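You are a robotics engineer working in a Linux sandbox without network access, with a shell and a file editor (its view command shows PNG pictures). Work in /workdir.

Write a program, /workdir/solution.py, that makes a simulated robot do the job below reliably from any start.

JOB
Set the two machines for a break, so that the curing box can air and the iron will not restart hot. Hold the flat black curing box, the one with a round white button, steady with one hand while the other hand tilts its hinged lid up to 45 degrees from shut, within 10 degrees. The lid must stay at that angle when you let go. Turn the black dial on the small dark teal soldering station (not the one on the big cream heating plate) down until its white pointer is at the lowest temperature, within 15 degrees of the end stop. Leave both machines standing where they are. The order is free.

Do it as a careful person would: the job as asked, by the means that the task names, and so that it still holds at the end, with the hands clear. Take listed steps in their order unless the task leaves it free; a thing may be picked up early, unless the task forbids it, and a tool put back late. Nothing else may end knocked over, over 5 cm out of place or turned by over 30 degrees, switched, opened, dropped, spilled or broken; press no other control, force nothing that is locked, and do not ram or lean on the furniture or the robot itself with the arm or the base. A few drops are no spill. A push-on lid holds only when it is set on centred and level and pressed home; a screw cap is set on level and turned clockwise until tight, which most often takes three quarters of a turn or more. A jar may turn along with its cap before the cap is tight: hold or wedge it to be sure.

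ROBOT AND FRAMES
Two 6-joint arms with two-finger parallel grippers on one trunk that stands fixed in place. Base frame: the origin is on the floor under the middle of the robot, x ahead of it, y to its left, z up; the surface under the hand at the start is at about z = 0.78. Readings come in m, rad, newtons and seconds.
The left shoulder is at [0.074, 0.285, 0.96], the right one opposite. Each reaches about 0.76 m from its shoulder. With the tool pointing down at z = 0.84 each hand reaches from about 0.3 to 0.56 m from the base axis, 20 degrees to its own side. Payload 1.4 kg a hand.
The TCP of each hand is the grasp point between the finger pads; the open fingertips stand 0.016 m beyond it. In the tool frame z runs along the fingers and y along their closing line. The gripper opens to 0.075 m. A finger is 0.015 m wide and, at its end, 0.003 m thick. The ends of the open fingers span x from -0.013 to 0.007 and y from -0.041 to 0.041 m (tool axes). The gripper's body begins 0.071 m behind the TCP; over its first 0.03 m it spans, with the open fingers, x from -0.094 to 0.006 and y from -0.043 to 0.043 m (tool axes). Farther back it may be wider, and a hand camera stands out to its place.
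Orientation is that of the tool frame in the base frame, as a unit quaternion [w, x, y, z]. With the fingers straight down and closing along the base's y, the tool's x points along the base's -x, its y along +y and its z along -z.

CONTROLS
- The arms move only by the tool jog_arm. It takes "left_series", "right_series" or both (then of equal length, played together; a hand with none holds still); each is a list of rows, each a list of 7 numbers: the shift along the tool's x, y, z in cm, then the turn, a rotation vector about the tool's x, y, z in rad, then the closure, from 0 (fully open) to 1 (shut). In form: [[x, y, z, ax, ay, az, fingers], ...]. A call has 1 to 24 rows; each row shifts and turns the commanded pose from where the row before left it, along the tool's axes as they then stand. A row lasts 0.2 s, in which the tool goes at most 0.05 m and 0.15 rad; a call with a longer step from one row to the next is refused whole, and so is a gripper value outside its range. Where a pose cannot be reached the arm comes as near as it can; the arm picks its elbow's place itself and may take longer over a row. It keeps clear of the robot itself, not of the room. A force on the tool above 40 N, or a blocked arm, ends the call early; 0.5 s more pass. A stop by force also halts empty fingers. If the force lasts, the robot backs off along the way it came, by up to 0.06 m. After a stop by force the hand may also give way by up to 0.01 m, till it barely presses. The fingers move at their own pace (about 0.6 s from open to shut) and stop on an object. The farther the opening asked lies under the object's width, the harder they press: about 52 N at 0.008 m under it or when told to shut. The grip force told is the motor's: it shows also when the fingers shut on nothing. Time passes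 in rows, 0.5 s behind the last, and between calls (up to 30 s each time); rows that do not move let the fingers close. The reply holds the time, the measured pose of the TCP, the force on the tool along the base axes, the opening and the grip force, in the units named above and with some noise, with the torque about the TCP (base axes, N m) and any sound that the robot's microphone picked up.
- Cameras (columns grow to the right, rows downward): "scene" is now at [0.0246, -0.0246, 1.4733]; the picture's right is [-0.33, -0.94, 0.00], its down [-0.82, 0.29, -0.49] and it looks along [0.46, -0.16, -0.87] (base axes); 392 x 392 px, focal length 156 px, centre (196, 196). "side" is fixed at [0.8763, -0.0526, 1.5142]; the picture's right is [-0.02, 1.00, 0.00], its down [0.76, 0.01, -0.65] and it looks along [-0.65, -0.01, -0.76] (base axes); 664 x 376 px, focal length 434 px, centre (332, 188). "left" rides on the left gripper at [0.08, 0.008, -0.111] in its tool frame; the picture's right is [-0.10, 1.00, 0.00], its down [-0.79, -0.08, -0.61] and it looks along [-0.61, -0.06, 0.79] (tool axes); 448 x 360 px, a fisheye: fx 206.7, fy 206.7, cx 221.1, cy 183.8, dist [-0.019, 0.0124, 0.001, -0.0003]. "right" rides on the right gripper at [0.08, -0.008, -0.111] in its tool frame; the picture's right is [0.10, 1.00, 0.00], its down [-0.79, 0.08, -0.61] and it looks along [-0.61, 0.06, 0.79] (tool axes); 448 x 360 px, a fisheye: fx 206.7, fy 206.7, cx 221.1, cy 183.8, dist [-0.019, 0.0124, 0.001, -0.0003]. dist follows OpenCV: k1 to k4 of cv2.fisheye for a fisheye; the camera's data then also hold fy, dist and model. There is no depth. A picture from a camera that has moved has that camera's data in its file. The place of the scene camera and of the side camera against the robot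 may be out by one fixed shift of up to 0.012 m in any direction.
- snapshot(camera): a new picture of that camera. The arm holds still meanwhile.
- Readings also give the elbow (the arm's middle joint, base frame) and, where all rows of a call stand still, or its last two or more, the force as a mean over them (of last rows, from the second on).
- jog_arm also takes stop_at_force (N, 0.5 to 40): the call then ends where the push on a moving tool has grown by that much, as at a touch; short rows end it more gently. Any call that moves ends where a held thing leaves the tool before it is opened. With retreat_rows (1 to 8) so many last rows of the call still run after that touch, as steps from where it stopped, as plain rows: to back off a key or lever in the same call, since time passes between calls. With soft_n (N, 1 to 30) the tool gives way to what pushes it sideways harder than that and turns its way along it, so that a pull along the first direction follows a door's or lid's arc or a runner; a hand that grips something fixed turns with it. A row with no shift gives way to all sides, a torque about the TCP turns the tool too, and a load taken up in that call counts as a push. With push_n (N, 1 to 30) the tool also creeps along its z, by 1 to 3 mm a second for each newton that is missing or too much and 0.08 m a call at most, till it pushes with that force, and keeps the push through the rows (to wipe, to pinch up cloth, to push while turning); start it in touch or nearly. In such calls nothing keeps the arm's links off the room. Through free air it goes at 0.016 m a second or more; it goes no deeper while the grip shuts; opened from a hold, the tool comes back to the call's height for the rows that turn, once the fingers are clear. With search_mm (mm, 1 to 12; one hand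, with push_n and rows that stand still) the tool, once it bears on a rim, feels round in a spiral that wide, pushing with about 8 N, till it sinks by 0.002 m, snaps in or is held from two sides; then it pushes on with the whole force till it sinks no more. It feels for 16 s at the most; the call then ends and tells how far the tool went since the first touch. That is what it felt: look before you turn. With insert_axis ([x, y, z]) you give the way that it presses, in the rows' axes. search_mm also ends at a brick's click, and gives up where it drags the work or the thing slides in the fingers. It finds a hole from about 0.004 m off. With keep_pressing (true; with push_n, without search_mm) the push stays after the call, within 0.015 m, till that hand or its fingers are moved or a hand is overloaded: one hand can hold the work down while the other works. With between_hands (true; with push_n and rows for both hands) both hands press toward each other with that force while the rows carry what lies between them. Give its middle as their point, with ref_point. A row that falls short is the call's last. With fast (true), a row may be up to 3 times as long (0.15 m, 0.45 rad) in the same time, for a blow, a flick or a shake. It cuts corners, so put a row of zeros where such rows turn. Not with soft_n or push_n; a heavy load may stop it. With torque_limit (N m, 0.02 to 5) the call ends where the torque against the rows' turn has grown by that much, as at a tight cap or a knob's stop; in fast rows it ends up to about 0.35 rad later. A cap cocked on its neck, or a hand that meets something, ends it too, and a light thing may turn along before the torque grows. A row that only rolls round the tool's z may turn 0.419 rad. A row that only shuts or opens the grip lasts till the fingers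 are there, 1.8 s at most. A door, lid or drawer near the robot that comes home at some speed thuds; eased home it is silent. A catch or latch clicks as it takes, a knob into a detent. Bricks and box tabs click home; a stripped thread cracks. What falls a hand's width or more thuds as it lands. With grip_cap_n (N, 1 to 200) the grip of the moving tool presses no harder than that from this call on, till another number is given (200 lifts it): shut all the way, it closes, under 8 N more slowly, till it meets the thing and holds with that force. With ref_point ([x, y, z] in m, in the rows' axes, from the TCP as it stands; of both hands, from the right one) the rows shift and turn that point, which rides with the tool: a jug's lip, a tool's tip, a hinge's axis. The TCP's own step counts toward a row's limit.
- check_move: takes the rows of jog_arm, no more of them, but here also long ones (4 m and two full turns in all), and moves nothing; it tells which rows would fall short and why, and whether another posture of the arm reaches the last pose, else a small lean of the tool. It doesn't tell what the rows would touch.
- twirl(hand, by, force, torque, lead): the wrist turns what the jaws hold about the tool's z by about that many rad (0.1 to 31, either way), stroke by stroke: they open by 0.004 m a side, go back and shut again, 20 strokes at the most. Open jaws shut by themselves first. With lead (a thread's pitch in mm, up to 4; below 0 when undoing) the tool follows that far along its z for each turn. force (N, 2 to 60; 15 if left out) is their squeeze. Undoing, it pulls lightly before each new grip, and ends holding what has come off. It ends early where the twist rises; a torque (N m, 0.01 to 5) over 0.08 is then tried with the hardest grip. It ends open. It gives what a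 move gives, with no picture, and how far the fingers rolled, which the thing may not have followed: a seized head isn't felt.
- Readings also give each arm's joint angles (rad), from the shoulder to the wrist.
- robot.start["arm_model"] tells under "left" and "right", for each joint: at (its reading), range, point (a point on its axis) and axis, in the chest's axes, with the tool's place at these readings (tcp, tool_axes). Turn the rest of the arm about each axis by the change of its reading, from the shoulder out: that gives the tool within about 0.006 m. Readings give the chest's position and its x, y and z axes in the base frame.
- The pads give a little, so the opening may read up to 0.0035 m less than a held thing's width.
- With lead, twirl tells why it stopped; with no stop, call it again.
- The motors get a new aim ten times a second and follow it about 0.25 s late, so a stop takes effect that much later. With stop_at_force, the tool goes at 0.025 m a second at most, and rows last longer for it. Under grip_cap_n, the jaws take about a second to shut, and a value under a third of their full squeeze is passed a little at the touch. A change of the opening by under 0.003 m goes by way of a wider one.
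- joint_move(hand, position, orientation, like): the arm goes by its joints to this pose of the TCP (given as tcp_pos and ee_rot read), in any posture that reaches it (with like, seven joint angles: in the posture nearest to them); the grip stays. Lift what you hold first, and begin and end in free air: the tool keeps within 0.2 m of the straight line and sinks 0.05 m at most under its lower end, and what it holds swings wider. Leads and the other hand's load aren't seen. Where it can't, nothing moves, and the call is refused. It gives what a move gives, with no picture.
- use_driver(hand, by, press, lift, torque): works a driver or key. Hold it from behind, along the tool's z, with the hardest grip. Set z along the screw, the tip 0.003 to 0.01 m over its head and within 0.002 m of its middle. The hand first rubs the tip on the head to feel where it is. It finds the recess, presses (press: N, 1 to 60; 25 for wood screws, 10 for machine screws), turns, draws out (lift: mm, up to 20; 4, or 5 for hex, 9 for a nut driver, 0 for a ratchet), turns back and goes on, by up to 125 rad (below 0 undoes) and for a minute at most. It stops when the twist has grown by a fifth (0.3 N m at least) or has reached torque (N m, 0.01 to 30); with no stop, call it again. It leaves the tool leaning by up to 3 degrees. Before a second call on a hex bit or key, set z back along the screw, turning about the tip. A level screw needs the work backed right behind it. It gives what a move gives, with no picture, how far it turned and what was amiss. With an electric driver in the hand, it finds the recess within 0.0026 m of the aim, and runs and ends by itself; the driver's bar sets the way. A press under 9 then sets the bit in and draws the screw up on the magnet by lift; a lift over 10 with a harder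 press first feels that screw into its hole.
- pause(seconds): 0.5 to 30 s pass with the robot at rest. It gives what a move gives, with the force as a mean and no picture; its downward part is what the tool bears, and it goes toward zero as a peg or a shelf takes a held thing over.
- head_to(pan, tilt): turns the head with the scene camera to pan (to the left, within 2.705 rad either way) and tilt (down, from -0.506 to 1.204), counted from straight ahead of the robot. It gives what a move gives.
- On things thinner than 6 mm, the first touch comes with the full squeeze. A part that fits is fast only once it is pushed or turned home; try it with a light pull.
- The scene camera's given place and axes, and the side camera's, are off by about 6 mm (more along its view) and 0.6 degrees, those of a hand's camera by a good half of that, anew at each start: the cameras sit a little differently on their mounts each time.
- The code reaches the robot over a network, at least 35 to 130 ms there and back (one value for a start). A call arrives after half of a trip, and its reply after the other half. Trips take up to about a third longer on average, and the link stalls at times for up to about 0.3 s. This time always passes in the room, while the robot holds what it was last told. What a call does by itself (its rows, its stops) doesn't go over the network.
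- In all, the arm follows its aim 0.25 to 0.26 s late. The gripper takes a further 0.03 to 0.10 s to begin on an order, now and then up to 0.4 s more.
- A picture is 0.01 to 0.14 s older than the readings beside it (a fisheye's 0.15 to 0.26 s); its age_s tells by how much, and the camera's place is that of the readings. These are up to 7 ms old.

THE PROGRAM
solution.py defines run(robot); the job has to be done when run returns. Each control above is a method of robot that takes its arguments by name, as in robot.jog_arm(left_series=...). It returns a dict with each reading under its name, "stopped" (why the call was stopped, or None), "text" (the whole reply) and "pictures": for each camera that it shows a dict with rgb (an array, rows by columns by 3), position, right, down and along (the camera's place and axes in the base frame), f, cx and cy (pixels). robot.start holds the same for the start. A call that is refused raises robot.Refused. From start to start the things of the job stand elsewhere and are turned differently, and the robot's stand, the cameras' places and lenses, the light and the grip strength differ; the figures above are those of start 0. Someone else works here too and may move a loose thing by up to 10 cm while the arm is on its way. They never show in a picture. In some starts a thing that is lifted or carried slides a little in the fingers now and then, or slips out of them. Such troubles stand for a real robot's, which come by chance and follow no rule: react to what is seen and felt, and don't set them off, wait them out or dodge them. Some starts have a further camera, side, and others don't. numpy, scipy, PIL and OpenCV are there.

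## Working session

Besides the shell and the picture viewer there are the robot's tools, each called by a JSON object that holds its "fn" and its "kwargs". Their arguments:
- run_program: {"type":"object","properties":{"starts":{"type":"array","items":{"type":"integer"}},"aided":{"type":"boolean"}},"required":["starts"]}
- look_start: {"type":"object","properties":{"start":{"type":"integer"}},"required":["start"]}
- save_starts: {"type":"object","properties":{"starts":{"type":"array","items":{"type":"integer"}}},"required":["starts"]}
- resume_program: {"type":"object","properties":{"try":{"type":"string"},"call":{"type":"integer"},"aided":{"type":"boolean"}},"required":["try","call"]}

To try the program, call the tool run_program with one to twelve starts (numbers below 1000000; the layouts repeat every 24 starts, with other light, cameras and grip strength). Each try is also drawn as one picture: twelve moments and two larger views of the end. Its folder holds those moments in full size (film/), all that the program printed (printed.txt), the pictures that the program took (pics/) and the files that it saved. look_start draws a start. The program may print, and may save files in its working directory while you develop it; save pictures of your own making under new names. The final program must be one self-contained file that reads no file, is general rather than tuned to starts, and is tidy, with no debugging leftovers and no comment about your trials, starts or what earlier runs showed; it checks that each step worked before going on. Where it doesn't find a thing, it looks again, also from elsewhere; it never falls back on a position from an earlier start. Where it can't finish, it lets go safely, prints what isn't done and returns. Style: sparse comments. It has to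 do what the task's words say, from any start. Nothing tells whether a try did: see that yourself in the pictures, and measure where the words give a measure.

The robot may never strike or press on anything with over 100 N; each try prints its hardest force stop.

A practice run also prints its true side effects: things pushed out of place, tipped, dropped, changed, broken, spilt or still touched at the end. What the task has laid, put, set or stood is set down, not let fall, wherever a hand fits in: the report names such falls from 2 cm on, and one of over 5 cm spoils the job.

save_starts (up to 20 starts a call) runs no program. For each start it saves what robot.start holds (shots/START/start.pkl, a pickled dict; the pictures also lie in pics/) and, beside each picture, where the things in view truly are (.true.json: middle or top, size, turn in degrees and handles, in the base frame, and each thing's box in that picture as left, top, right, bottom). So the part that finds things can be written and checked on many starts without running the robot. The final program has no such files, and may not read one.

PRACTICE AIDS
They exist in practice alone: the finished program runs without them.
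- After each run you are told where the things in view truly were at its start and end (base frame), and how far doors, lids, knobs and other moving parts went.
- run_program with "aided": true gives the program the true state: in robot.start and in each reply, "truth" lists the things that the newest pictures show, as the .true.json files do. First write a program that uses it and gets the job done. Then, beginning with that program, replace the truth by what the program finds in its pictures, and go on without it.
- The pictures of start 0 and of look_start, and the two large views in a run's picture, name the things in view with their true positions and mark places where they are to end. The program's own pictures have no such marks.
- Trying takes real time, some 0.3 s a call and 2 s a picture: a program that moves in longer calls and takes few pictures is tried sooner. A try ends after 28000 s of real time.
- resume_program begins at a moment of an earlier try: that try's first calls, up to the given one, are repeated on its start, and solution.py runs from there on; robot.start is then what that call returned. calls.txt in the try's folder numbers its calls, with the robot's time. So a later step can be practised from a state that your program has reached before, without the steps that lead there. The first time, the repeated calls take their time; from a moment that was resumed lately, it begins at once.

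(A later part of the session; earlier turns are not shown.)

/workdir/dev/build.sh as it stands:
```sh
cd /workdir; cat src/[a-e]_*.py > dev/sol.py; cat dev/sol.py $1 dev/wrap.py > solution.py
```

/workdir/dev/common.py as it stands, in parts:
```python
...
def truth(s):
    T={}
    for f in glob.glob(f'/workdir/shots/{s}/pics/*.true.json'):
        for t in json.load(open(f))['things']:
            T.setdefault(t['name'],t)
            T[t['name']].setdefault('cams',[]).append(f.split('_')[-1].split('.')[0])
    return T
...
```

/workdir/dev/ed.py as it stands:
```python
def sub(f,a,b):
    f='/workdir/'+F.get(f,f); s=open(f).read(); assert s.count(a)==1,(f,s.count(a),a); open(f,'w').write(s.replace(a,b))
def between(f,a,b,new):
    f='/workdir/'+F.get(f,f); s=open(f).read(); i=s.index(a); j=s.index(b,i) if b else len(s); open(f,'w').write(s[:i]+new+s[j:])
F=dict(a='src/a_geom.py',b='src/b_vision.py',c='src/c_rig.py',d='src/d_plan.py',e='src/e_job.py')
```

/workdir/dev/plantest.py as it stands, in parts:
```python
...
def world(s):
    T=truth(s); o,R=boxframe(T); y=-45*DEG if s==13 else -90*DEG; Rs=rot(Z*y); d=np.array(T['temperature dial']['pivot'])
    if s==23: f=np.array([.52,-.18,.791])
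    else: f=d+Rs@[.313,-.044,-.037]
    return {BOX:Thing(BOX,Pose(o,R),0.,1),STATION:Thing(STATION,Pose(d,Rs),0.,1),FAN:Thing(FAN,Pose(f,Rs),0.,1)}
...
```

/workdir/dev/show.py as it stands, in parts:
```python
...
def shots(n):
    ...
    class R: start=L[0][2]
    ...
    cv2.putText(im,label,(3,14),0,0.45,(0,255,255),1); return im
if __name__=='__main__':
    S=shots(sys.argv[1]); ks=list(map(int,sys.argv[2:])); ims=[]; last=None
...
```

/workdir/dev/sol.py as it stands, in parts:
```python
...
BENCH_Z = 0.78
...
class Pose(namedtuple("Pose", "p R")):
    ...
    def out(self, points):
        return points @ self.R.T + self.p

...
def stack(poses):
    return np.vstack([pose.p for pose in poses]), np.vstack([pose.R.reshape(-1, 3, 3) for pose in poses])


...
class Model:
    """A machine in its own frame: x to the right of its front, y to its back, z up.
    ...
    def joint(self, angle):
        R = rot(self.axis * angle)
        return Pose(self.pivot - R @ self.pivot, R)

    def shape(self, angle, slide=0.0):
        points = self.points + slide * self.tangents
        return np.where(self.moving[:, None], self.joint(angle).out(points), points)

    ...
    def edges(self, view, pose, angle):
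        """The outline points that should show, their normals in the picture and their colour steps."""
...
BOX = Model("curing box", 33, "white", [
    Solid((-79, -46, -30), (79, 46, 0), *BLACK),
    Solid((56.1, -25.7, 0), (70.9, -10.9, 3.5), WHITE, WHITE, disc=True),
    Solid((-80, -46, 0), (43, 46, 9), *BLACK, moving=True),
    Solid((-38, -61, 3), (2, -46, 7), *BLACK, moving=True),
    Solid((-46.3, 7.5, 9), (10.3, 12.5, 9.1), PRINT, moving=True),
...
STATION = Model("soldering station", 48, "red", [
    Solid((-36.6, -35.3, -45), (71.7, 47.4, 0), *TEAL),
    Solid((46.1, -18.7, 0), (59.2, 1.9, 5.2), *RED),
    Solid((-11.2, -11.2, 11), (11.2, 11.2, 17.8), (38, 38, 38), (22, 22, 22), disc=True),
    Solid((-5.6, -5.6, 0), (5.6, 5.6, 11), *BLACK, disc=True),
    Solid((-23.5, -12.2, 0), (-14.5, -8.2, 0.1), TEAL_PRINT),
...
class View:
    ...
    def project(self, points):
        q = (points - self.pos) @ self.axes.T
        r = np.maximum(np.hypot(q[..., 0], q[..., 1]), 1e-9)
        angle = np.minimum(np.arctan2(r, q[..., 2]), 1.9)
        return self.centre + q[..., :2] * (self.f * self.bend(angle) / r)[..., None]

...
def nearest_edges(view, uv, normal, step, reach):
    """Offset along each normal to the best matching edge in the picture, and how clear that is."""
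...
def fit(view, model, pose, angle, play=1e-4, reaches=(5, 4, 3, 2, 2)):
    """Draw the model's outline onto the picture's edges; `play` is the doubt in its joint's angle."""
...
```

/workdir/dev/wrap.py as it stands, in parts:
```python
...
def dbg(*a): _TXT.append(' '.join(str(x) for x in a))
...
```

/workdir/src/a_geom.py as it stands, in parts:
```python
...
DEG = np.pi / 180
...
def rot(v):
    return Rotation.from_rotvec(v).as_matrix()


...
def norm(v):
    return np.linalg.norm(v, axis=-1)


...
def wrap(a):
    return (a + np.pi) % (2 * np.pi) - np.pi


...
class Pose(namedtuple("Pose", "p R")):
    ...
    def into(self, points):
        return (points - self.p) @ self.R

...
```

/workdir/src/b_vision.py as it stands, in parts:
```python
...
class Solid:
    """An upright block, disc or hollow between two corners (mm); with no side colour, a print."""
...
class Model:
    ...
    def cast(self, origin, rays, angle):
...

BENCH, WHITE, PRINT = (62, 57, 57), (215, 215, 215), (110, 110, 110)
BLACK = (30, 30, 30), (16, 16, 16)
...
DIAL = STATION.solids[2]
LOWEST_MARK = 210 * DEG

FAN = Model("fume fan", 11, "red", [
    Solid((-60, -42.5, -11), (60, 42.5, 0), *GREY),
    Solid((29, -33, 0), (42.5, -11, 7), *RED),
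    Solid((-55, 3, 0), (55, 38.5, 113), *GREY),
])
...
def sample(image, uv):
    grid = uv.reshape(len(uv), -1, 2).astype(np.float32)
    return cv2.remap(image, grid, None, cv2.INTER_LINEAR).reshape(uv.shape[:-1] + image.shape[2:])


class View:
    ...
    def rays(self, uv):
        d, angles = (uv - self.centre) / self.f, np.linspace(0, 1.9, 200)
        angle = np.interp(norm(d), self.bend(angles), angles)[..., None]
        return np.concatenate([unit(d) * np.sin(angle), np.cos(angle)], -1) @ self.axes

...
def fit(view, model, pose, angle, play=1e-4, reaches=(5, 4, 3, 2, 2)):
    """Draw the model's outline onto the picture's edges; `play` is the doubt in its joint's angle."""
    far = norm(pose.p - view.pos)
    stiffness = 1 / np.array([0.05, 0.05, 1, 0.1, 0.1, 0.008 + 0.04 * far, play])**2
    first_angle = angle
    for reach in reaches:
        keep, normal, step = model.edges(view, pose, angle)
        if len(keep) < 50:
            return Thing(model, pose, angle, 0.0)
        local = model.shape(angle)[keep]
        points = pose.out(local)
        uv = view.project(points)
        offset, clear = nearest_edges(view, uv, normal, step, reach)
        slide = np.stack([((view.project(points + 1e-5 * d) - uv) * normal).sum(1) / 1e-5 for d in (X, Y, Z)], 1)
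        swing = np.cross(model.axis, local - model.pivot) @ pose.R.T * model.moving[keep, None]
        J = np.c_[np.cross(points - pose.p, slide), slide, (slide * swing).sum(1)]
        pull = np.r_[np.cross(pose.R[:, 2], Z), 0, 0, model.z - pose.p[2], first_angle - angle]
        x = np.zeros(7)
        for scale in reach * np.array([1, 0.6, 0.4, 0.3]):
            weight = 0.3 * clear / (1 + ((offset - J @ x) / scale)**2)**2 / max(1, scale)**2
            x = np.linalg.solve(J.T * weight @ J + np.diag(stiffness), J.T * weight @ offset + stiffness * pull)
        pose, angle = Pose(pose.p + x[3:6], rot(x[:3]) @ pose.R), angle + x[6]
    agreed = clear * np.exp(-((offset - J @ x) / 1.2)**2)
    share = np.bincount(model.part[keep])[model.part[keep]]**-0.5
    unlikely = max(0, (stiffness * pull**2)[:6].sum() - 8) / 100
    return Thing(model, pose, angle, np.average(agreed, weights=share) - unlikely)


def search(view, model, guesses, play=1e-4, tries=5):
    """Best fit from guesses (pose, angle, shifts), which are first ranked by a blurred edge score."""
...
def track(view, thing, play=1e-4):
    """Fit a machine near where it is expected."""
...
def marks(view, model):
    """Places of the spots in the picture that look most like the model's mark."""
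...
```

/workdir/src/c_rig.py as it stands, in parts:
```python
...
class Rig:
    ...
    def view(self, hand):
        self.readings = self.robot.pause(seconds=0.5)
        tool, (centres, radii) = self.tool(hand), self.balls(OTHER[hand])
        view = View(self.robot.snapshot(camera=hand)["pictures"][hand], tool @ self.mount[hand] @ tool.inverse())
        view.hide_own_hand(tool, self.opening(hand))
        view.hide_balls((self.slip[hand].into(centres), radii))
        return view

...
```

```bash
cd /workdir && cat > dev/lg.sh <<'E'
f=$(ls -d /workdir/runs/*_start$1 | tail -1)/dbg.txt
if [ "$2" = all ]; then cat $f; else grep -v '^#' $f; fi | sed 's/soldering station/S/; s/curing box/B/; s/array//g; s/ 0\.[0-9]s//; s/[][(),]/ /g; s/  */ /g; s/resting_angle/RA/'
E
bash dev/lg.sh 24 all | tail -52; bash dev/lg.sh 59
```

```text
#53 t=75.5 r n=4 0.538 -0.188 0.861 err -2.3 0.9 0.6 -0.3 0.2 -0.2 F -6.6 1.0 0.5 w 0.0001 
 #55 SEE r B 0.58 0.548 -0.115 0.823 d 0.1 -1.6 -0.6 -0.6 -0.3 -1.7 ang -0.0 tcp 59.9 10.4 33.7 
#56 t=77.8 r n=2 0.531 -0.188 0.841 err 2.2 0.1 6.1 0.3 -0.8 0.1 F 2.7 -2.5 1.1 w 0.0001 
#57 t=78.6 r n=1 0.538 -0.187 0.847 err -1.5 -0.8 2.5 0.4 0. -0.1 F -5.6 -0.4 0.8 w 0.0001 
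#58 t=79.4 r n=1 0.531 -0.187 0.84 err 2.9 -0.6 5.8 0.6 -0.9 -0.2 F 0.6 -0.3 1.8 w 0.0001 
 #60 SEE r B 0.58 0.546 -0.113 0.824 d -1.5 2.4 1.1 -0. 0.4 0.2 ang -0.0 tcp 64.9 9.6 16.6 
#61 t=81.4 r n=1 0.536 -0.184 0.854 err -3.8 -2.1 -7.8 0.1 0.8 0.1 F -2.4 -0.9 -1.1 w 0.0001 
#62 t=82.2 r n=1 0.535 -0.183 0.855 err 1.3 -1.6 -4. 0. 0.3 0. F 7.0 -0.7 -1.0 w 0.0001 
#63 t=83.0 r n=1 0.53 -0.185 0.851 err 2.1 -1.4 -3.6 -0.2 0. -0.2 F 3.2 0.4 -1.1 w 0.0001 
 #65 SEE r B 0.61 0.545 -0.112 0.825 d -1.4 0.7 0.6 -0.2 -0.2 1.5 ang -0.0 tcp 64. 7.4 17.2 
#66 t=85.0 r n=1 0.536 -0.184 0.85 err -0.7 -0.1 1.8 -0.2 -0.6 -0.3 F -5.7 0.2 0.7 w 0.0001 
 #68 SEE r B 0.57 0.546 -0.114 0.823 d 1.5 -1.9 -1.4 0.3 -0.1 -1. ang -0.0 tcp 59.8 9.9 23.1 
#69 t=87.0 r n=1 0.533 -0.188 0.842 err 2.3 1.8 6.7 0.3 -0.9 0.3 F 3.0 0.0 0.8 w 0.0001 
 #71 SEE r B 0.57 0.546 -0.115 0.823 d -0.3 -0.5 0.1 0.1 0.7 0.3 ang -0.0 tcp 61.1 9. 19.8 
#72 t=89.3 r n=2 0.539 -0.186 0.838 err -2.5 0.8 1.2 0.1 0.2 -0.1 F -1.9 0.6 0.8 w 0.0001 
#73 t=90.1 r n=1 0.534 -0.19 0.832 err 1.1 3. 4.7 0.2 -0.7 0.3 F -3.1 0.5 -1.2 w 0.0001 
#74 t=92.2 r n=8 0.503 -0.198 0.792 err 32.3 9. 41.7 2.1 -9.8 1.8 F 0.1 0.4 8.3 w 0.0001 
 staging_pose -0.025 0. 0.025 
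#75 t=96.2 l n=15 0.45 -0.057 0.861 err 2.4 1.8 5.3 -0.6 0.1 0.1 F -1.2 2.8 1.7 w 0.0211 
 #77 SEE l B 0.66 0.548 -0.127 0.813 d -4.8 -18.6 -0.5 0.5 1.2 0.8 ang 0.0 tcp -47.4 -97.9 43.6 
#78 t=99.2 l n=5 0.469 -0.081 0.835 err 0.5 2.1 2.9 -0.3 -0.2 -0.2 F -3.2 4.7 1.0 w 0.0 
 #80 SEE l B 0.67 0.546 -0.126 0.814 d -1. 1.6 1.9 0.1 -0.1 0. ang 0.0 tcp -26.1 -75.4 13.5 
#81 t=101.8 l n=4 0.469 -0.072 0.806 err 1.3 -2.7 7.1 -0.9 -0.1 -0. F 1.7 -2.0 0.0 w 0.0 
#82 t=102.6 l n=1 0.464 -0.075 0.805 err 3.5 -0.1 6.7 -0.8 -0.1 0.3 F 1.2 -0.9 1.1 w 0.0 
 #84 SEE l B 0.67 0.548 -0.126 0.815 d 1.5 -0.4 0.6 -0.1 -0.7 1.1 ang 0.0 tcp -30.4 -77.9 -13.4 
#85 t=105.2 l n=4 0.491 -0.083 0.801 err -1.1 0.2 5.3 -0.8 -0.2 -0.4 F -4.6 3.8 1.8 w 0.0 
 #87 SEE l B 0.64 0.549 -0.123 0.816 d 1.3 2.5 0.5 -0.2 0.2 -0.7 ang 0.0 tcp -24.2 -55.1 -18.6 
 RA -6.5 'bite' 8.2 
 RA -6.5 'bite' 8.2 
#88 t=108.5 l n=7 0.497 -0.089 0.856 err -4. 5.6 -17.1 1.5 1.3 0.2 F -2.3 2.8 -3.5 w 0.0 
 RA 11.8 'bite' 11.6 
 #90 SEE l B 0.55 0.552 -0.126 0.815 d 3.1 -2.5 -0.6 2.1 -1.9 0.5 ang 11.8 tcp -27.2 -55.9 15.5 
 RA 11.0 'bite' 8.5 
#91 t=111.8 l n=7 0.512 -0.091 0.893 err -5.8 2.7 -16.3 1.4 1.4 0.2 F -0.9 0.1 -3.4 w 0.0 
 RA 32.4 'bite' 10.3 
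 #93 SEE l B 0.56 0.549 -0.123 0.818 d -3.6 2.6 3.4 0.6 3.8 -1.8 ang 30.1 tcp -23. -41.3 46.8 
 RA 29.8 'bite' 13.3 
#94 t=114.8 l n=6 0.531 -0.093 0.901 err -3.5 1.1 0.8 -0.3 0.2 0.1 F -8.0 7.7 0.2 w 0.0 
 RA 48.0 'bite' 13.8 
 #96 SEE l B 0.57 0.55 -0.129 0.814 d 1.5 -5.4 -4.6 -0.4 -2.9 -1. ang 52.6 tcp -30. -20.8 78.6 
 RA 50.5 'bite' 9.6 
#97 t=117.1 l n=2 0.497 -0.08 0.9 err 1.8 2.3 -4.6 0.1 -0.1 0.6 F 5.8 -5.6 -1.6 w 0.0 
#98 t=118.2 l n=3 0.45 -0.057 0.92 err 2.8 1.8 -5.1 0.4 0.5 -0.1 F 4.7 -4.6 -1.0 w 0.0 
#99 t=119.4 r n=3 0.534 -0.19 0.829 err 3.2 -0.2 6.7 0.4 -1.5 0.3 F 1.1 0.4 1.2 w 0.0001 
#100 t=120.5 r n=3 0.534 -0.189 0.873 err -4.1 0.2 -8. 0.3 0.8 0.4 F -1.0 -0.8 -2.4 w 0.0001 
#101 t=121.5 r n=2 0.517 -0.18 0.882 err -1.4 -0.7 -6.6 0.6 0.5 -0. F 2.7 -0.4 -3.1 w 0.0001 
#102 t=125.1 l n=15 0.357 0.255 1.03 err 1.3 2.6 -4.6 0.3 0.4 -0.5 F 2.1 -0.5 -1.6 w 0.0 
#103 t=129.4 r n=18 0.534 -0.116 0.953 err 0.3 -1.8 6.6 0.5 -0.6 0.5 F 6.5 2.1 3.0 w 0.075 
 #105 SEE r B 0.66 0.553 -0.108 0.817 d 0.7 0.8 4.3 1.3 0.1 -0.1 ang 49.5 tcp 7.8 -13.3 129. 
 inspect 'curi' 0.55 -0.109 -103 0.66 'sold' 0.616 0.042 -85 0.53 'fume' 0.572 -0.274 -90 0.62 
 read_lid 50.5 0.65 
#106 t=133.7 r n=8 0.357 -0.255 1.03 err 0.3 0.7 -1.5 -0.1 0.4 0.5 F 3.9 1.0 4.8 w 0.075 
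 camera_mount 1.8 -1.1 -0.6 0.03 -0.34 -0.12 
 camera_mount 1.7 2.6 1.8 0.23 -0.51 0.04 
 detect 1.3s 'B' 0.58 -0.082 0.822 -64 0.57 
 detect 1.4s 'B' 0.543 -0.073 0.79 -68 0.58 
 detect 'S' 0.409 -0.504 0.809 -85 0.33 
 detect 'S' 0.613 0.084 0.795 -91 0.47 
 detect 'fume fan' 0.61 -0.251 0.806 -86 0.62 
 detect 'fume fan' 0.565 -0.237 0.761 -91 0.73 
 detect 1.5s 'B' 0.581 -0.082 0.822 -63 0.59 
 detect 1.5s 'B' 0.542 -0.071 0.79 -68 0.59 
 detect 'S' 0.257 0.141 0.825 -6 0.54 
 detect 'S' 0.606 0.083 0.801 -91 0.48 
 detect 'fume fan' 0.607 -0.246 0.81 -86 0.61 
 detect 'fume fan' 0.564 -0.235 0.761 -90 0.72 
 detect 'S' 0.402 0.155 0.84 -92 0.3 
SETBACK lost sight of the S
 detect 1.4s 'B' 0.563 -0.085 0.824 -64 0.54 
 detect 1.4s 'B' 0.543 -0.076 0.793 -67 0.63 
 detect 'S' 0.615 0.074 0.836 -87 0.59 
 detect 'S' 0.605 0.077 0.805 -90 0.54 
 detect 'fume fan' 0.596 -0.26 0.804 -86 0.59 
 detect 'fume fan' 0.64 0.525 0.738 98 0.38 
 #43 SEE l S 0.64 0.614 0.074 0.833 d 2.4 -0.9 5.1 -2.7 -1.2 -0.3 ang 0.0 tcp -10.7 -8.8 63.5 
 inspect 'curi' 0.556 -0.091 -64 0.56 'fume' 0.594 -0.257 -87 0.59 'sold' 0.612 0.075 -87 0.64 
 read_dial 69.9
 plan_dial 39. 30.378 69.921 
 staging_pose 0. 0. 0.025 
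 #46 SEE l S 0.64 0.612 0.079 0.833 d -0.2 3.3 5.2 -2.2 -0.3 0.4 ang 0.0 tcp 8.3 1.7 54. 
 #49 SEE l S 0.55 0.612 0.079 0.834 d -0.4 0.7 1. -0.3 -0. -0.4 ang 0.0 tcp 4.9 2.4 24.8 
 #52 SEE l S 0.57 0.612 0.08 0.835 d 0.3 0.5 0.3 0.4 -0.2 0.1 ang 0.0 tcp 3.5 3.2 29.7 
 #55 SEE l S 0.49 0.611 0.078 0.833 d -0.8 -2.5 -1.7 -0.8 -0.4 -0.5 ang 0.0 tcp 1.1 1.5 12.3 
 #60 SEE l S 0.50 0.611 0.078 0.834 d -0.7 0.7 1.4 -1. -0. 0. ang 0.0 tcp 4.7 3.2 6.6 
 #63 SEE l S 0.51 0.611 0.081 0.835 d 0.5 2.3 0.6 -0. -0. -0.2 ang 0.0 tcp 3.5 0. 8.8 
 #70 SEE l S 0.66 0.609 0.079 0.833 d -3.3 4. 5.1 -2.6 -1. 3.5 ang 0.0 tcp -1.9 -4.1 64.3 
 inspect 'curi' 0.558 -0.088 -64 0.55 'fume' 0.61 -0.253 -83 0.59 'sold' 0.608 0.081 -84 0.66 
 read_dial 3.7
 #73 SEE l B 0.65 0.55 -0.085 0.82 d -7.4 3.4 6.9 -3.4 0.6 -0. ang -1.7 tcp -50.5 -1.1 128.3 
 inspect 'curi' 0.549 -0.082 -64 0.65 'fume' 0.576 -0.249 -86 0.55 'sold' 0.6 0.08 -84 0.71 
 read_lid -1.5 0.65 
 plan_lid 7.7s 'right' 1.812 0.945 -1.59 0.072 -0.039 0.274 0.913 1.569 -0.01 
 staging_pose -0.025 0. 0.025 
 #77 SEE r B 0.55 0.552 -0.062 0.793 d 2.8 20. -20.1 2.6 2.2 -2.9 ang 0.0 tcp 77.9 -69.1 82.9 
 detect 1.2s 'B' 0.555 -0.066 0.797 -68 0.47 
 #81 SEE r B 0.47 0.555 -0.066 0.797 d 2.9 -4.2 3.7 -1.9 -0.2 -0.7 ang 0.0 tcp 67.6 -38.9 24.8 
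 detect 1.2s 'B' 0.555 -0.065 0.796 -68 0.46 
 #84 SEE r B 0.46 0.555 -0.065 0.796 d 0.1 0.6 -0.5 -0.1 -0.7 -0. ang -0.0 tcp 73.1 -39. 33.2 
 detect 1.2s 'B' 0.573 -0.208 0.809 91 0.35 
 #87 SEE r B 0.48 0.557 -0.062 0.793 d 2.2 3.8 -3. 1.8 0.5 1. ang -0.0 tcp 71.7 -43.6 21.5 
 #90 SEE r B 0.49 0.559 -0.063 0.794 d 1.9 -1.7 0.5 -0.1 -0.3 -0.6 ang -0.0 tcp 70.9 -38.5 17.1 
 staging_pose -0.025 0. 0.025 
 #97 SEE l B 0.62 0.545 -0.076 0.819 d -3.9 5.6 5.7 -5. 1.8 -1.6 ang -0.0 tcp -37.4 -95.4 35.2 
 #100 SEE l B 0.57 0.548 -0.073 0.819 d 2.3 2.9 -0.1 1.8 -1. 0.1 ang 0.0 tcp -37.2 -75.4 14.2 
 #105 SEE l B 0.54 0.546 -0.074 0.82 d -1.8 -0.5 1.2 0.1 0.3 -0.4 ang 0.0 tcp -36.2 -72.2 -15.3 
 #108 SEE l B 0.54 0.547 -0.072 0.82 d 1. 2.3 -0.2 0.2 -0.3 0.5 ang 0.0 tcp -28.3 -57.3 -20.4 
 RA -6.0 'bite' 9.3 
 RA -6.0 'bite' 9.3 
 RA 12.8 'bite' 10.4 
 #111 SEE l B 0.55 0.548 -0.074 0.819 d 1.7 -2.8 -0.2 1.4 -2. -0.3 ang 11.9 tcp -32. -56.3 16.2 
 RA 12.7 'bite' 8.0 
 RA 34.9 'bite' 9.6 
 #114 SEE l B 0.52 0.55 -0.078 0.82 d 1.7 -3.8 0.7 0.5 1.6 -0.5 ang 31.6 tcp -35.9 -42.7 50.1 
 RA 31.8 'bite' 5.6 
 RA 49.6 'bite' 6.2 
 detect 1.3s 'B' 0.454 0.109 0.802 -114 0.3 
 #117 SEE l B 0.46 0.55 -0.078 0.819 d -0.6 -0.2 -0.5 -0.1 0.1 0.2 ang 50.4 tcp -35.8 -23.2 73.8 
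 RA 50.1 'bite' 6.4 
 detect 1.4s 'B' 0.553 -0.082 0.818 -65 0.44 
 #126 SEE l B 0.46 0.554 -0.083 0.817 d 4.5 -1.3 3.5 -2.7 -1.6 -1.1 ang 50.9 tcp -60.5 -8.1 123.3 
SETBACK the B does not show clearly
 detect 1.3s 'B' 0.561 -0.032 0.853 -68 0.38 
 detect 1.4s 'B' 0.586 -0.082 0.82 -65 0.52 
 detect 1.3s 'B' 0.405 0.223 0.82 -27 0.37 
 detect 1.3s 'B' 0.544 -0.062 0.792 -68 0.45 
 detect 1.4s 'B' 0.542 -0.065 0.801 -69 0.55 
 detect 1.4s 'B' 0.359 0.037 0.809 22 0.39 
 detect 'S' 0.633 0.084 0.836 -84 0.61 
 detect 'S' 0.604 0.094 0.813 -88 0.48 
 detect 'fume fan' 0.611 -0.247 0.803 -84 0.57 
 detect 'fume fan' 0.564 -0.227 0.77 -89 0.63 
 #138 SEE l B 0.49 0.558 -0.086 0.822 d 11.4 -25.8 8.7 -2.8 -1.1 5.4 ang 48.7 tcp -62.6 -48.4 125.4 
 inspect 'fume' 0.585 -0.249 -87 0.7 'sold' 0.598 0.077 -84 0.51 'curi' 0.554 -0.084 -64 0.49 
 read_lid 48.7 0.49 
```

```bash
cd /workdir/dev && python show.py 59 43 55 63 73 81 90 100 108 114 117 126 138
```

```text
[(5, 'l'), (8, 'l'), (11, 'r'), (14, 'r'), (17, 'l'), (19, 'r'), (23, 'l'), (27, 'r'), (31, 'l'), (35, 'l'), (39, 'r'), (43, 'l'), (46, 'l'), (49, 'l'), (52, 'l'), (55, 'l'), (60, 'l'), (63, 'l'), (70, 'l'), (73, 'l'), (77, 'r'), (81, 'r'), (84, 'r'), (87, 'r'), (90, 'r'), (97, 'l'), (100, 'l'), (105, 'l'), (108, 'l'), (111, 'l'), (114, 'l'), (117, 'l'), (126, 'l'), (130, 'l'), (134, 'r'), (138, 'l')]
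```

View /workdir/dev/out/a.png

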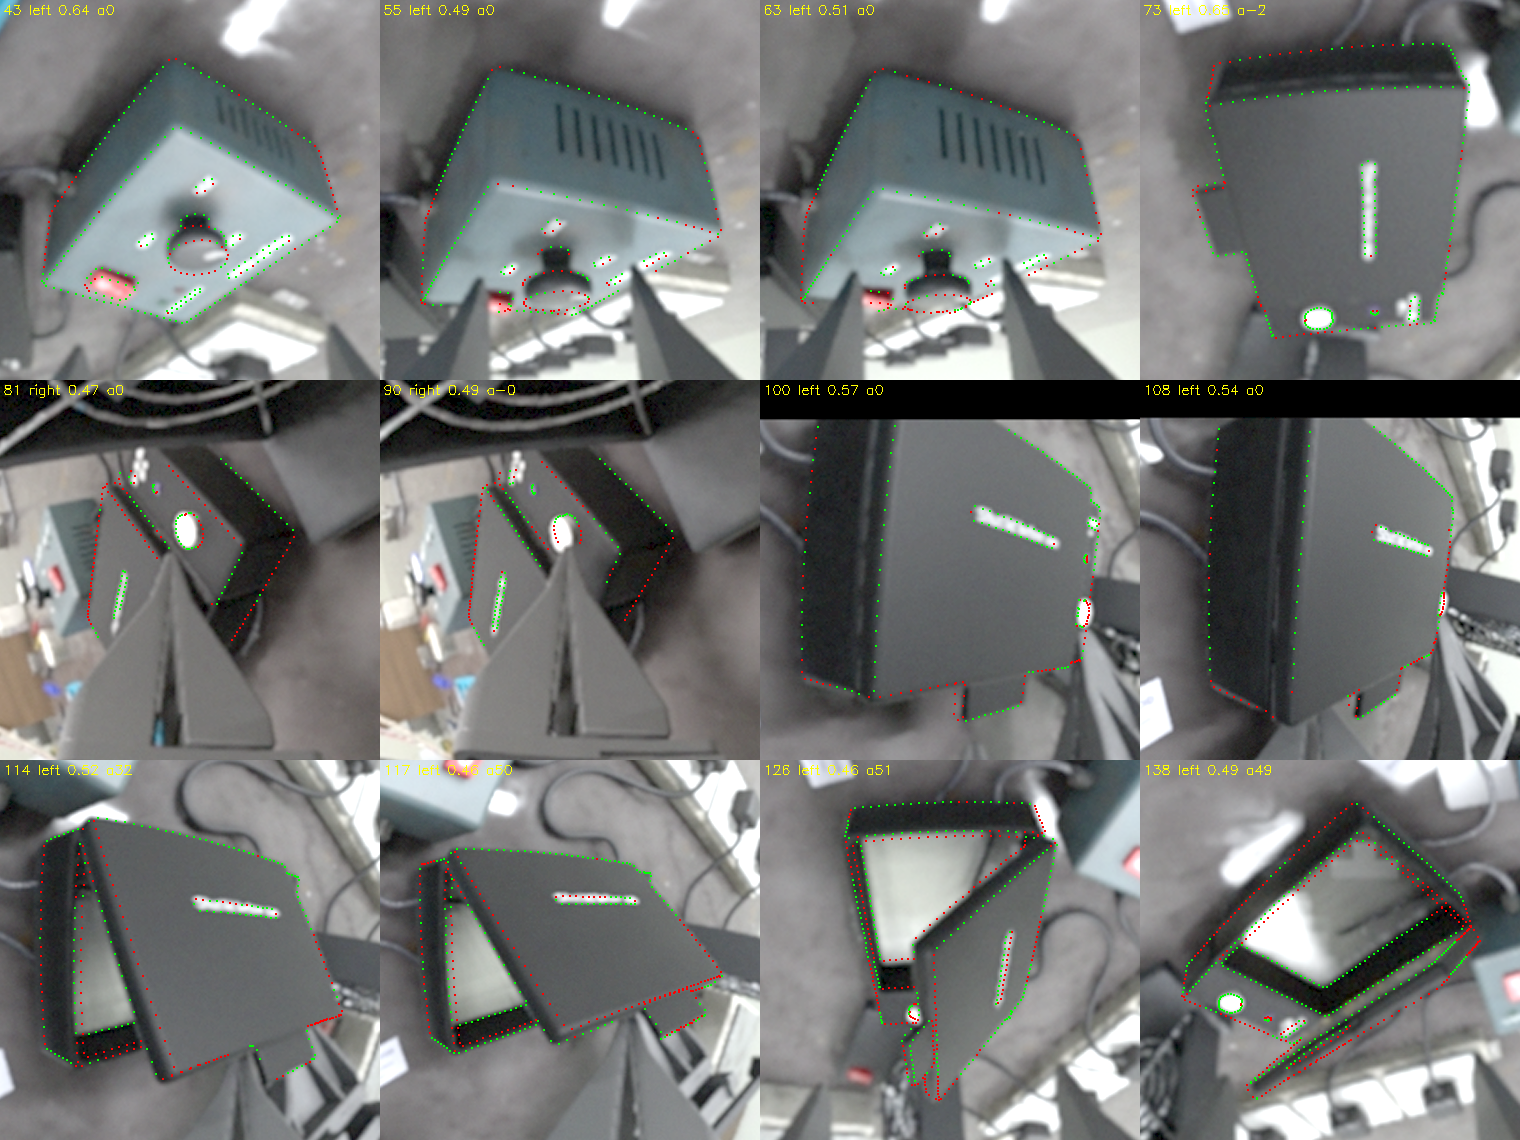

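```bash
cd /workdir/dev && python - <<'E'
from common import *
for s in (0,5,13,21):
    T=truth(s); print(s,[(k,T[k].get('size')) for k in T if any(w in k for w in('curing','temperature dial','soldering station'))])
E
cat > calib.py <<'E'
from show import *
import sol
def rebuild(m,P):
    S=[]
    for s,p in zip(m.solids,P):
        s=copy(s); s.lo,s.hi=p[0],p[1]; s.mid,s.half=(p[0]+p[1])/2,(p[1]-p[0])/2; S.append(s)
    n=Model(m.name,(m.z-BENCH_Z)*1000,m.mark,S,m.pivot*1000,m.axis); return n
def calibrate(model,starts,fixed,iters=6):
    D=[(d['view'],d['seen'].pose,d['seen'].angle) for n in starts for d in shots(n) if d['seen'] and d['seen'].model is model]
    P=np.array([[s.lo,s.hi] for s in model.solids]); P0=P.copy(); m=model; N=P.size; piv0=m.pivot.copy()
    for it in range(iters):
        H=np.zeros((N+3,N+3)); g=np.zeros(N+3); sup=[]
        for i,(v,pose,a) in enumerate(D):
            op=a>0.1; th=fit(v,m,pose,a if op else 0.,0.1 if op else 1e-4,(4,3,2,2)); pose,a=th.pose,th.angle; D[i]=v,pose,a; sup.append(th.support)
            keep,n,step=m.edges(v,pose,a); loc=m.shape(a)[keep]; pts=pose.out(loc); uv=v.project(pts); off,clear=nearest_edges(v,uv,n,step,4 if it<3 else 3)
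            sl=np.stack([((v.project(pts+1e-5*d)-uv)*n).sum(1)/1e-5 for d in (X,Y,Z)],1); mv=m.moving[keep]
            sw=np.cross(m.axis,loc-m.pivot)@pose.R.T*mv[:,None]
            Jp=np.c_[np.cross(pts-pose.p,sl),sl,(sl*sw).sum(1)*op]
            sb=sl@pose.R; sm=np.where(mv[:,None],sb@m.joint(a).R,sb); part=m.part[keep]
            u=(m.points[keep]-P[part].mean(1))/((P[part,1]-P[part,0])/2)
            J=np.zeros((len(keep),len(P),2,3)); r=np.arange(len(keep)); J[r,part,0]=sm*(1-u)/2; J[r,part,1]=sm*(1+u)/2; J=np.c_[J.reshape(len(keep),-1),sb-sm]
            w=clear/(1+(off/(2.5 if it<3 else 1.5))**2)**2
            A=Jp.T*w@Jp+np.diag([1e3,1e3,1,1,1,1e3,1]); B=J.T*w@Jp; K=B@np.linalg.inv(A)
            H+=J.T*w@J-K@B.T; g+=J.T*w@off-K@(Jp.T*w@off)
        C=[]; ix=np.arange(N).reshape(P.shape)
        def con(*t):
            r=np.zeros(N+3)
            for k,c in t: r[k]=c
            C.append(r)
        for f in fixed: con((ix[f],1))
        for k,s in enumerate(m.solids):
            if s.flat: con((ix[k,0,2],1)); con((ix[k,1,2],1),*([(ix[2,1,2],-1)] if s.moving else []))
            if s.disc: con((ix[k,1,0],1),(ix[k,0,0],-1),(ix[k,1,1],-1),(ix[k,0,1],1))
            if s.lo[2]==0 and not s.moving: con((ix[k,0,2],1))
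            if s.hi[2]==0: con((ix[k,1,2],1))
        if model is STATION:
            for k in 2,3:
                for a in 0,1: con((ix[k,0,a],1),(ix[k,1,a],1))
            con((ix[0,1,0],1),(ix[0,0,0],-1),(ix[0,1,1],1),(ix[0,0,1],-1))
        else:
            for a in 0,1: con((ix[0,0,a],1),(ix[0,1,a],1))
        C=np.array(C); x=np.linalg.solve(H+1e13*C.T@C+np.eye(N+3)*2e6,g)
        P=P+x[:N].reshape(P.shape); m=copy(m); m.pivot=m.pivot+x[N:]; m=rebuild(m,P); print(it,len(D),np.percentile(sup,[0,10,50,90]))
    for p,q in zip(P,P0): print((p*1000).round(1).tolist(),'  was',(q*1000).round(1).tolist())
    print(m.pivot*1000)
if __name__=='__main__':
    st=list(map(int,sys.argv[2:]))
    calibrate(BOX,st,[(0,0,0)]) if sys.argv[1]=='b' else calibrate(STATION,st,[])
E
(python calib.py b 24 51 59 35 > out/c1.txt & python calib.py s 24 51 59 35 > out/c2.txt; wait); cat out/c1.txt out/c2.txt
```

```text
0 [('UV curing box', [0.158, 0.092, 0.03]), ('curing box lid', None), ('temperature dial', None), ('curing box button', None)]
5 [('UV curing box', [0.158, 0.092, 0.03]), ('curing box lid', None), ('temperature dial', None), ('curing box button', None)]
13 [('UV curing box', [0.158, 0.092, 0.03]), ('curing box lid', None), ('temperature dial', None), ('curing box button', None), ('soldering station switch', None), ('soldering station', [0.11, 0.085, 0.048])]
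21 [('UV curing box', [0.158, 0.092, 0.03]), ('curing box lid', None), ('temperature dial', None), ('curing box button', None)]
0 63 [0.401 0.48  0.582 0.699]
1 63 [0.467 0.532 0.622 0.703]
2 63 [0.483 0.535 0.618 0.72 ]
3 63 [0.503 0.546 0.631 0.712]
4 63 [0.488 0.549 0.629 0.715]
5 63 [0.5   0.55  0.626 0.711]
[[-79.0, -45.2, -29.2], [79.0, 45.2, -1.4]]   was [[-79.0, -46.0, -30.0], [79.0, 46.0, 0.0]]
[[55.7, -25.9, 2.0], [70.8, -10.8, 4.0]]   was [[56.1, -25.7, 0.0], [70.9, -10.9, 3.5]]
[[-79.7, -46.4, 1.6], [43.2, 45.3, 8.2]]   was [[-80.0, -46.0, 0.0], [43.0, 46.0, 9.0]]
[[-36.7, -60.3, 4.6], [3.0, -47.4, 6.9]]   was [[-38.0, -61.0, 3.0], [2.0, -46.0, 7.0]]
[[-44.1, 7.6, 9.0], [11.9, 12.7, 8.3]]   was [[-46.3, 7.5, 9.0], [10.3, 12.5, 9.1]]
[[50.3, 30.8, 0.0], [75.3, 35.7, 0.1]]   was [[51.0, 31.3, 0.0], [75.7, 36.3, 0.1]]
[[60.2, 9.2, 0.0], [65.5, 14.5, 1.0]]   was [[61.5, 10.0, 0.0], [65.5, 14.0, 1.0]]
[[-78.0, -44.2, -29.1], [41.6, 43.5, 0.2]]   was [[-76.0, -43.0, -25.0], [38.0, 43.0, 0.0]]
[ 0.    46.4    3.696]
0 25 [0.473 0.491 0.645 0.736]
1 25 [0.522 0.577 0.755 0.783]
2 25 [0.559 0.612 0.77  0.797]
3 25 [0.567 0.635 0.77  0.801]
4 25 [0.571 0.637 0.773 0.8  ]
5 25 [0.575 0.64  0.766 0.801]
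[[-35.6, -35.7, -44.1], [72.4, 47.3, -1.0]]   was [[-36.6, -35.3, -45.0], [71.7, 47.4, 0.0]]
[[45.8, -17.7, -0.0], [59.4, 1.2, 4.5]]   was [[46.1, -18.7, 0.0], [59.2, 1.9, 5.2]]
[[-10.8, -10.8, 10.6], [10.8, 10.8, 16.1]]   was [[-11.2, -11.2, 11.0], [11.2, 11.2, 17.8]]
[[-5.3, -5.3, 0.1], [5.3, 5.3, 11.0]]   was [[-5.6, -5.6, 0.0], [5.6, 5.6, 11.0]]
[[-23.6, -12.3, 0.0], [-13.4, -7.3, 0.1]]   was [[-23.5, -12.2, 0.0], [-14.5, -8.2, 0.1]]
[[14.0, -12.3, 0.0], [24.9, -7.6, 0.1]]   was [[15.0, -12.2, 0.0], [24.0, -8.2, 0.1]]
[[-5.2, 17.4, 0.0], [6.3, 23.1, 0.1]]   was [[-4.2, 18.4, 0.0], [5.2, 22.4, 0.1]]
[[-16.1, 35.1, 0.0], [23.4, 40.5, 0.1]]   was [[-15.3, 35.8, 0.0], [23.3, 40.4, 0.1]]
[[37.1, 29.7, 0.0], [70.4, 34.8, 0.1]]   was [[38.5, 31.0, 0.0], [66.5, 34.2, 0.1]]
[0. 0. 0.]
```

```bash
cd /workdir/dev && sed -i 's/if s.lo\[2\]==0 and/if P0[k,0,2]==0 and/; s/if s.hi\[2\]==0:/if P0[k,1,2]==0:/' calib.py && (python calib.py b 24 51 59 35 > out/c1.txt & python calib.py s 24 51 59 35 > out/c2.txt; wait); tail -n 10 out/c1.txt out/c2.txt | cut -d w -f1; cat > t2.py <<'E'
from show import *
from collections import defaultdict
for model in BOX,STATION:
  m=copy(model); m.solids=[copy(s) for s in m.solids]
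  for k,s in enumerate(m.solids): s.top=np.array([100+2*k]*3,float); s.side=s.top+1
  for n in (24,51,59,35):
    C=defaultdict(list)
    for d in shots(n):
        t=d['seen']
        if t and t.model is model:
            v=d['view']; uv=np.mgrid[0:448,0:360].T.reshape(-1,2).astype(float)
            dep,col=m.cast(t.pose.into(v.pos),v.rays(uv)@t.pose.R,t.angle); idm=col[:,0].reshape(360,448).astype(np.uint8); ok=(cv2.erode(idm,None)==cv2.dilate(idm,None))&(v.free>.9)
            ok&=cv2.dilate(idm,np.ones((9,9)))>50
            for k in np.unique(idm[ok]): C[int(k)].append(np.median(v.rgb[ok&(idm==k)],0))
    print(n,' '.join('%s:%s'%('bg' if k<50 else '%d%s'%((k-100)//2,'ts'[k%2]),','.join('%d'%x for x in np.median(C[k],0))) for k in sorted(C) if k not in (110,112,116)))
E
python t2.py
```

```text
==> out/c1.txt <==
5 63 [0.456 0.535 0.606 0.677]
[[-79.0, -45.4, -28.2], [79.0, 45.4, -0.0]]   
[[55.7, -25.7, 0.0], [70.2, -11.1, 5.1]]   
[[-79.5, -46.6, 2.7], [43.2, 45.5, 9.3]]   
[[-36.6, -60.6, 5.6], [3.0, -47.6, 8.1]]   
[[-43.9, 7.5, 9.0], [12.9, 12.7, 9.4]]   
[[49.9, 31.3, 0.0], [75.3, 36.3, 0.1]]   
[[59.4, 9.3, 0.0], [65.1, 15.1, 1.0]]   
[[-76.4, -44.7, -28.0], [41.3, 43.0, 0.0]]   
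[-0.    46.114  3.598]

==> out/c2.txt <==
[[-36.4, -36.2, -43.4], [71.6, 46.8, -0.0]]   
[[46.2, -17.7, 0.0], [59.7, 1.2, 4.7]]   
[[-10.9, -10.9, 10.9], [10.9, 10.9, 16.6]]   
[[-5.2, -5.2, 0.0], [5.2, 5.2, 11.0]]   
[[-23.5, -12.2, 0.0], [-13.2, -7.1, 0.1]]   
[[14.3, -12.2, 0.0], [25.3, -7.4, 0.1]]   
[[-4.8, 17.9, 0.0], [6.8, 23.5, 0.1]]   
[[-16.0, 35.7, 0.0], [23.8, 41.2, 0.1]]   
[[37.5, 30.1, 0.0], [70.9, 35.3, 0.1]]   
[0. 0. 0.]
24 bg:21,19,18 0t:25,25,24 0s:3,3,3 1t:150,143,138 1s:28,27,23 2t:39,38,36 2s:8,8,7 3t:33,32,30 3s:4,4,3 4t:161,157,155 7t:41,39,35 7s:2,1,1
51 bg:38,36,36 0t:32,32,31 0s:8,8,8 1t:237,236,232 1s:79,77,77 2t:30,31,30 2s:11,11,11 3t:33,34,33 3s:31,30,29 4t:113,114,114 7t:178,179,178 7s:6,6,6
59 bg:22,22,24 0t:30,30,30 0s:5,5,5 1t:232,229,227 1s:34,31,29 2t:34,35,35 2s:8,9,8 3t:27,28,28 3s:35,34,35 4t:129,133,137 7t:53,56,52 7s:2,3,3
35 bg:31,31,28 0t:33,32,30 0s:6,5,5 1t:237,229,220 1s:53,49,46 2t:30,28,26 2s:8,7,6 3t:27,26,23 3s:16,15,12 4t:124,119,113 7t:61,59,52 7s:2,2,2
24 bg:39,37,34 0t:89,95,94 0s:27,33,33 1t:226,92,92 1s:58,9,9 2t:87,82,79 2s:21,21,20 3s:6,6,6 4t:160,155,148 7t:224,225,221
51 bg:35,33,32 0t:72,82,84 0s:31,39,41 1t:203,103,105 1s:90,16,18 2t:69,70,69 2s:25,25,26 3s:9,10,11 4t:151,154,152 7t:185,193,192
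59 bg:35,35,34 0t:66,80,84 0s:22,29,31 1t:178,90,94 1s:64,15,18 2t:70,74,75 2s:18,20,22 3s:5,6,6 4t:128,135,137 7t:170,181,187
35 bg:28,24,22 0t:60,67,65 0s:24,28,27 1t:169,74,71 1s:55,6,6 2t:61,59,54 2s:23,22,21 3s:5,5,4 4t:121,118,112 7t:165,164,156
```

```bash
cd /workdir/dev && python - <<'E'
from ed import *
between('b','BENCH, WHITE, PRINT =','LOWEST_MARK','''BENCH, PRINT = (46, 43, 42), (110, 110, 110)
BLACK = (31, 31, 31), (8, 8, 8)
WHITE = (220, 220, 220), (80, 80, 80)
GREY = (45, 45, 47), (16, 16, 17)
RED = (185, 75, 75), (75, 15, 15)
TEAL, TEAL_PRINT = ((70, 85, 85), (28, 36, 37)), (150, 160, 160)

BOX = Model("curing box", 33, "white", [
    Solid((-79, -45.6, -29), (79, 45.6, 0), *BLACK),
    Solid((55.8, -25.7, 0), (70.4, -11.1, 4.5), *WHITE, disc=True),
    Solid((-79.5, -46, 1.5), (43, 45.6, 9), *BLACK, moving=True),
    Solid((-37, -60.5, 4), (2.5, -46, 7.7), *BLACK, moving=True),
    Solid((-44.5, 7.5, 9), (12, 12.6, 9.1), PRINT, moving=True),
    Solid((50, 31.3, 0), (75.5, 36.3, 0.1), PRINT),
    Solid((60.2, 9.7, 0), (65.2, 14.7, 1), (80, 65, 120), disc=True),
    Solid((-76.4, -43.4, -28), (41.3, 43, 0), (75, 75, 75), (4, 4, 4), hollow=True),
], pivot=(0, 46.5, 4), axis=-X)
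BODY, BUTTON, LID, TAB = BOX.solids[:4]

# The origin is the dial's foot; at angle 0 the pointer is at the lowest temperature.
STATION = Model("soldering station", 48, "red", [
    Solid((-36.5, -36.3, -44), (72, 47, 0), *TEAL),
    Solid((46.3, -17.8, 0), (59.9, 1.2, 4.7), *RED),
    Solid((-11, -11, 11), (11, 11, 16.8), (45, 45, 45), (20, 20, 20), disc=True),
    Solid((-5.2, -5.2, 0), (5.2, 5.2, 11), *BLACK, disc=True),
    Solid((-23.5, -12.2, 0), (-13.3, -7.3, 0.1), TEAL_PRINT),
    Solid((14.4, -12.2, 0), (25.3, -7.3, 0.1), TEAL_PRINT),
    Solid((-4.8, 18, 0), (6.8, 23.5, 0.1), TEAL_PRINT),
    Solid((-16, 35.8, 0), (23.8, 41.2, 0.1), TEAL_PRINT),
    Solid((37.7, 30.3, 0), (70, 35.3, 0.1), TEAL_PRINT),
], axis=-Z)
DIAL = STATION.solids[2]
''')
sub('b','share = np.bincount(model.part[keep])[model.part[keep]]**-0.5','share = np.bincount(model.part[keep])[model.part[keep]]**-0.5 * np.minimum(norm(step), 1.2)')
E
bash build.sh; cat > bench.py <<'E'
from show import *
import re,sol
from multiprocessing import Pool
from plantest import world
def calm(view,t):
    keep,_,_=t.model.edges(view,t.pose,t.angle)
    if len(keep)<50: return 0
    uv=view.project(t.pose.out(t.model.shape(t.angle)[keep])); lo,hi=uv.min(0),uv.max(0)
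    g=np.mgrid[lo[0]:hi[0]:25j,lo[1]:hi[1]:25j].T.reshape(-1,2); g=g[:,None]+[[2,2],[-2,2],[2,-2],[-2,-2]]
    d,c=t.model.cast(t.pose.into(view.pos),view.rays(g.reshape(-1,2))@t.pose.R,t.angle)
    ok=(d.reshape(-1,4)<sample(view.free,g)).all(1)&(np.ptp(c.reshape(-1,4,3),axis=1).max(1)==0)
    return np.mean(np.ptp(sample(view.image,g),axis=1).mean(1)[ok]<0.25)
def job(a):
    n,i=a; d=S[n][i]; v=d['view']; W=world(n%24); out=[]
    if d['seen']:
        t=track(v,d['seen']); return [(n,d['k'],t.model.name[:4],'near',t.support,calm(v,t))]
    for m in BOX,STATION,FAN:
        ang=LIDS[n] if m is BOX and d['k']>100 else 0.
        for place in marks(v,m):
            shifts = np.outer(np.linspace(-0.16, 0.16, 9), place - v.pos); turns = rot(np.outer(np.arange(0, 360, 6) * DEG, Z))
            t=search(v,m,[(Pose(place - R @ m.solids[1].mid, R), ang, shifts) for R in turns],tries=3)
            if t: out.append((n,d['k'],m.name[:4],'true' if norm(t.pose.p-W[m].pose.p)<.06 and abs(wrap(t.pose.yaw-W[m].pose.yaw))<.3 else 'false',t.support,calm(v,t)))
    return out
LIDS={}
S={n:shots(n) for n in map(int,sys.argv[1:])}
for n in S: LIDS[n]=[d['seen'].angle for d in S[n] if d['seen']][-1]
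with Pool(2) as p: R=sum(p.map(job,[(n,i) for n in S for i,d in enumerate(S[n]) if 'view' in d and d['tool'].R[2,2]<-.6 or d['seen']]),[])
for m in 'curi','sold','fume':
    for k in 'near','true','false':
        r=sorted([x for x in R if x[2]==m and x[3]==k],key=lambda x:x[4]*(-1 if k=='false' else 1))
        if r: print(m,k,len(r),'med %.2f calm min %.2f med %.2f'%(np.median([x[4] for x in r]),np.nanmin([x[5] for x in r]),np.nanmedian([x[5] for x in r])),' '.join('%d/%d:%.2f,%.2f'%(x[0],x[1],x[4],x[5]) for x in r[:6]))
E
export OMP_NUM_THREADS=1; time python bench.py 24 51 59 35 27 2>/dev/null
```

```text
curi near 93 med 0.58 calm min 0.51 med 0.87 27/51:0.37,0.82 27/56:0.39,0.86 27/147:0.40,0.87 27/126:0.41,0.85 27/140:0.41,0.85 27/48:0.42,0.78
curi true 23 med 0.60 calm min 0.39 med 0.76 27/111:0.24,0.55 27/107:0.29,0.67 27/111:0.44,0.84 27/234:0.52,0.39 59/130:0.53,0.60 27/9:0.55,0.69
curi false 133 med 0.26 calm min 0.00 med 0.45 27/111:0.49,0.00 27/223:0.48,0.19 27/223:0.47,0.00 27/223:0.43,0.07 27/230:0.42,0.83 24/19:0.40,0.18
sold near 31 med 0.71 calm min 0.64 med 0.77 24/38:0.52,0.64 27/29:0.53,0.76 24/34:0.53,0.64 27/33:0.54,0.79 35/25:0.63,0.66 27/21:0.63,0.80
sold true 21 med 0.63 calm min 0.39 med 0.66 59/19:0.50,0.58 59/27:0.52,0.60 35/11:0.54,0.66 59/134:0.55,0.39 27/11:0.57,0.52 59/39:0.59,0.62
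sold false 76 med 0.26 calm min 0.00 med 0.31 59/134:0.49,0.07 24/17:0.47,0.34 51/17:0.46,0.38 35/11:0.38,0.00 51/17:0.36,0.29 24/19:0.34,0.32
fume true 21 med 0.68 calm min 0.20 med 0.30 59/130:0.49,0.38 27/219:0.51,0.44 27/111:0.51,0.32 59/23:0.54,0.30 59/17:0.55,0.27 59/35:0.56,0.39
fume false 73 med 0.30 calm min 0.00 med 0.43 24/19:0.45,0.02 35/53:0.45,0.65 24/19:0.44,0.43 59/35:0.43,0.64 27/234:0.43,0.02 59/31:0.41,0.52
real	0m57.686s
user	1m36.692s
sys	0m1.398s
```

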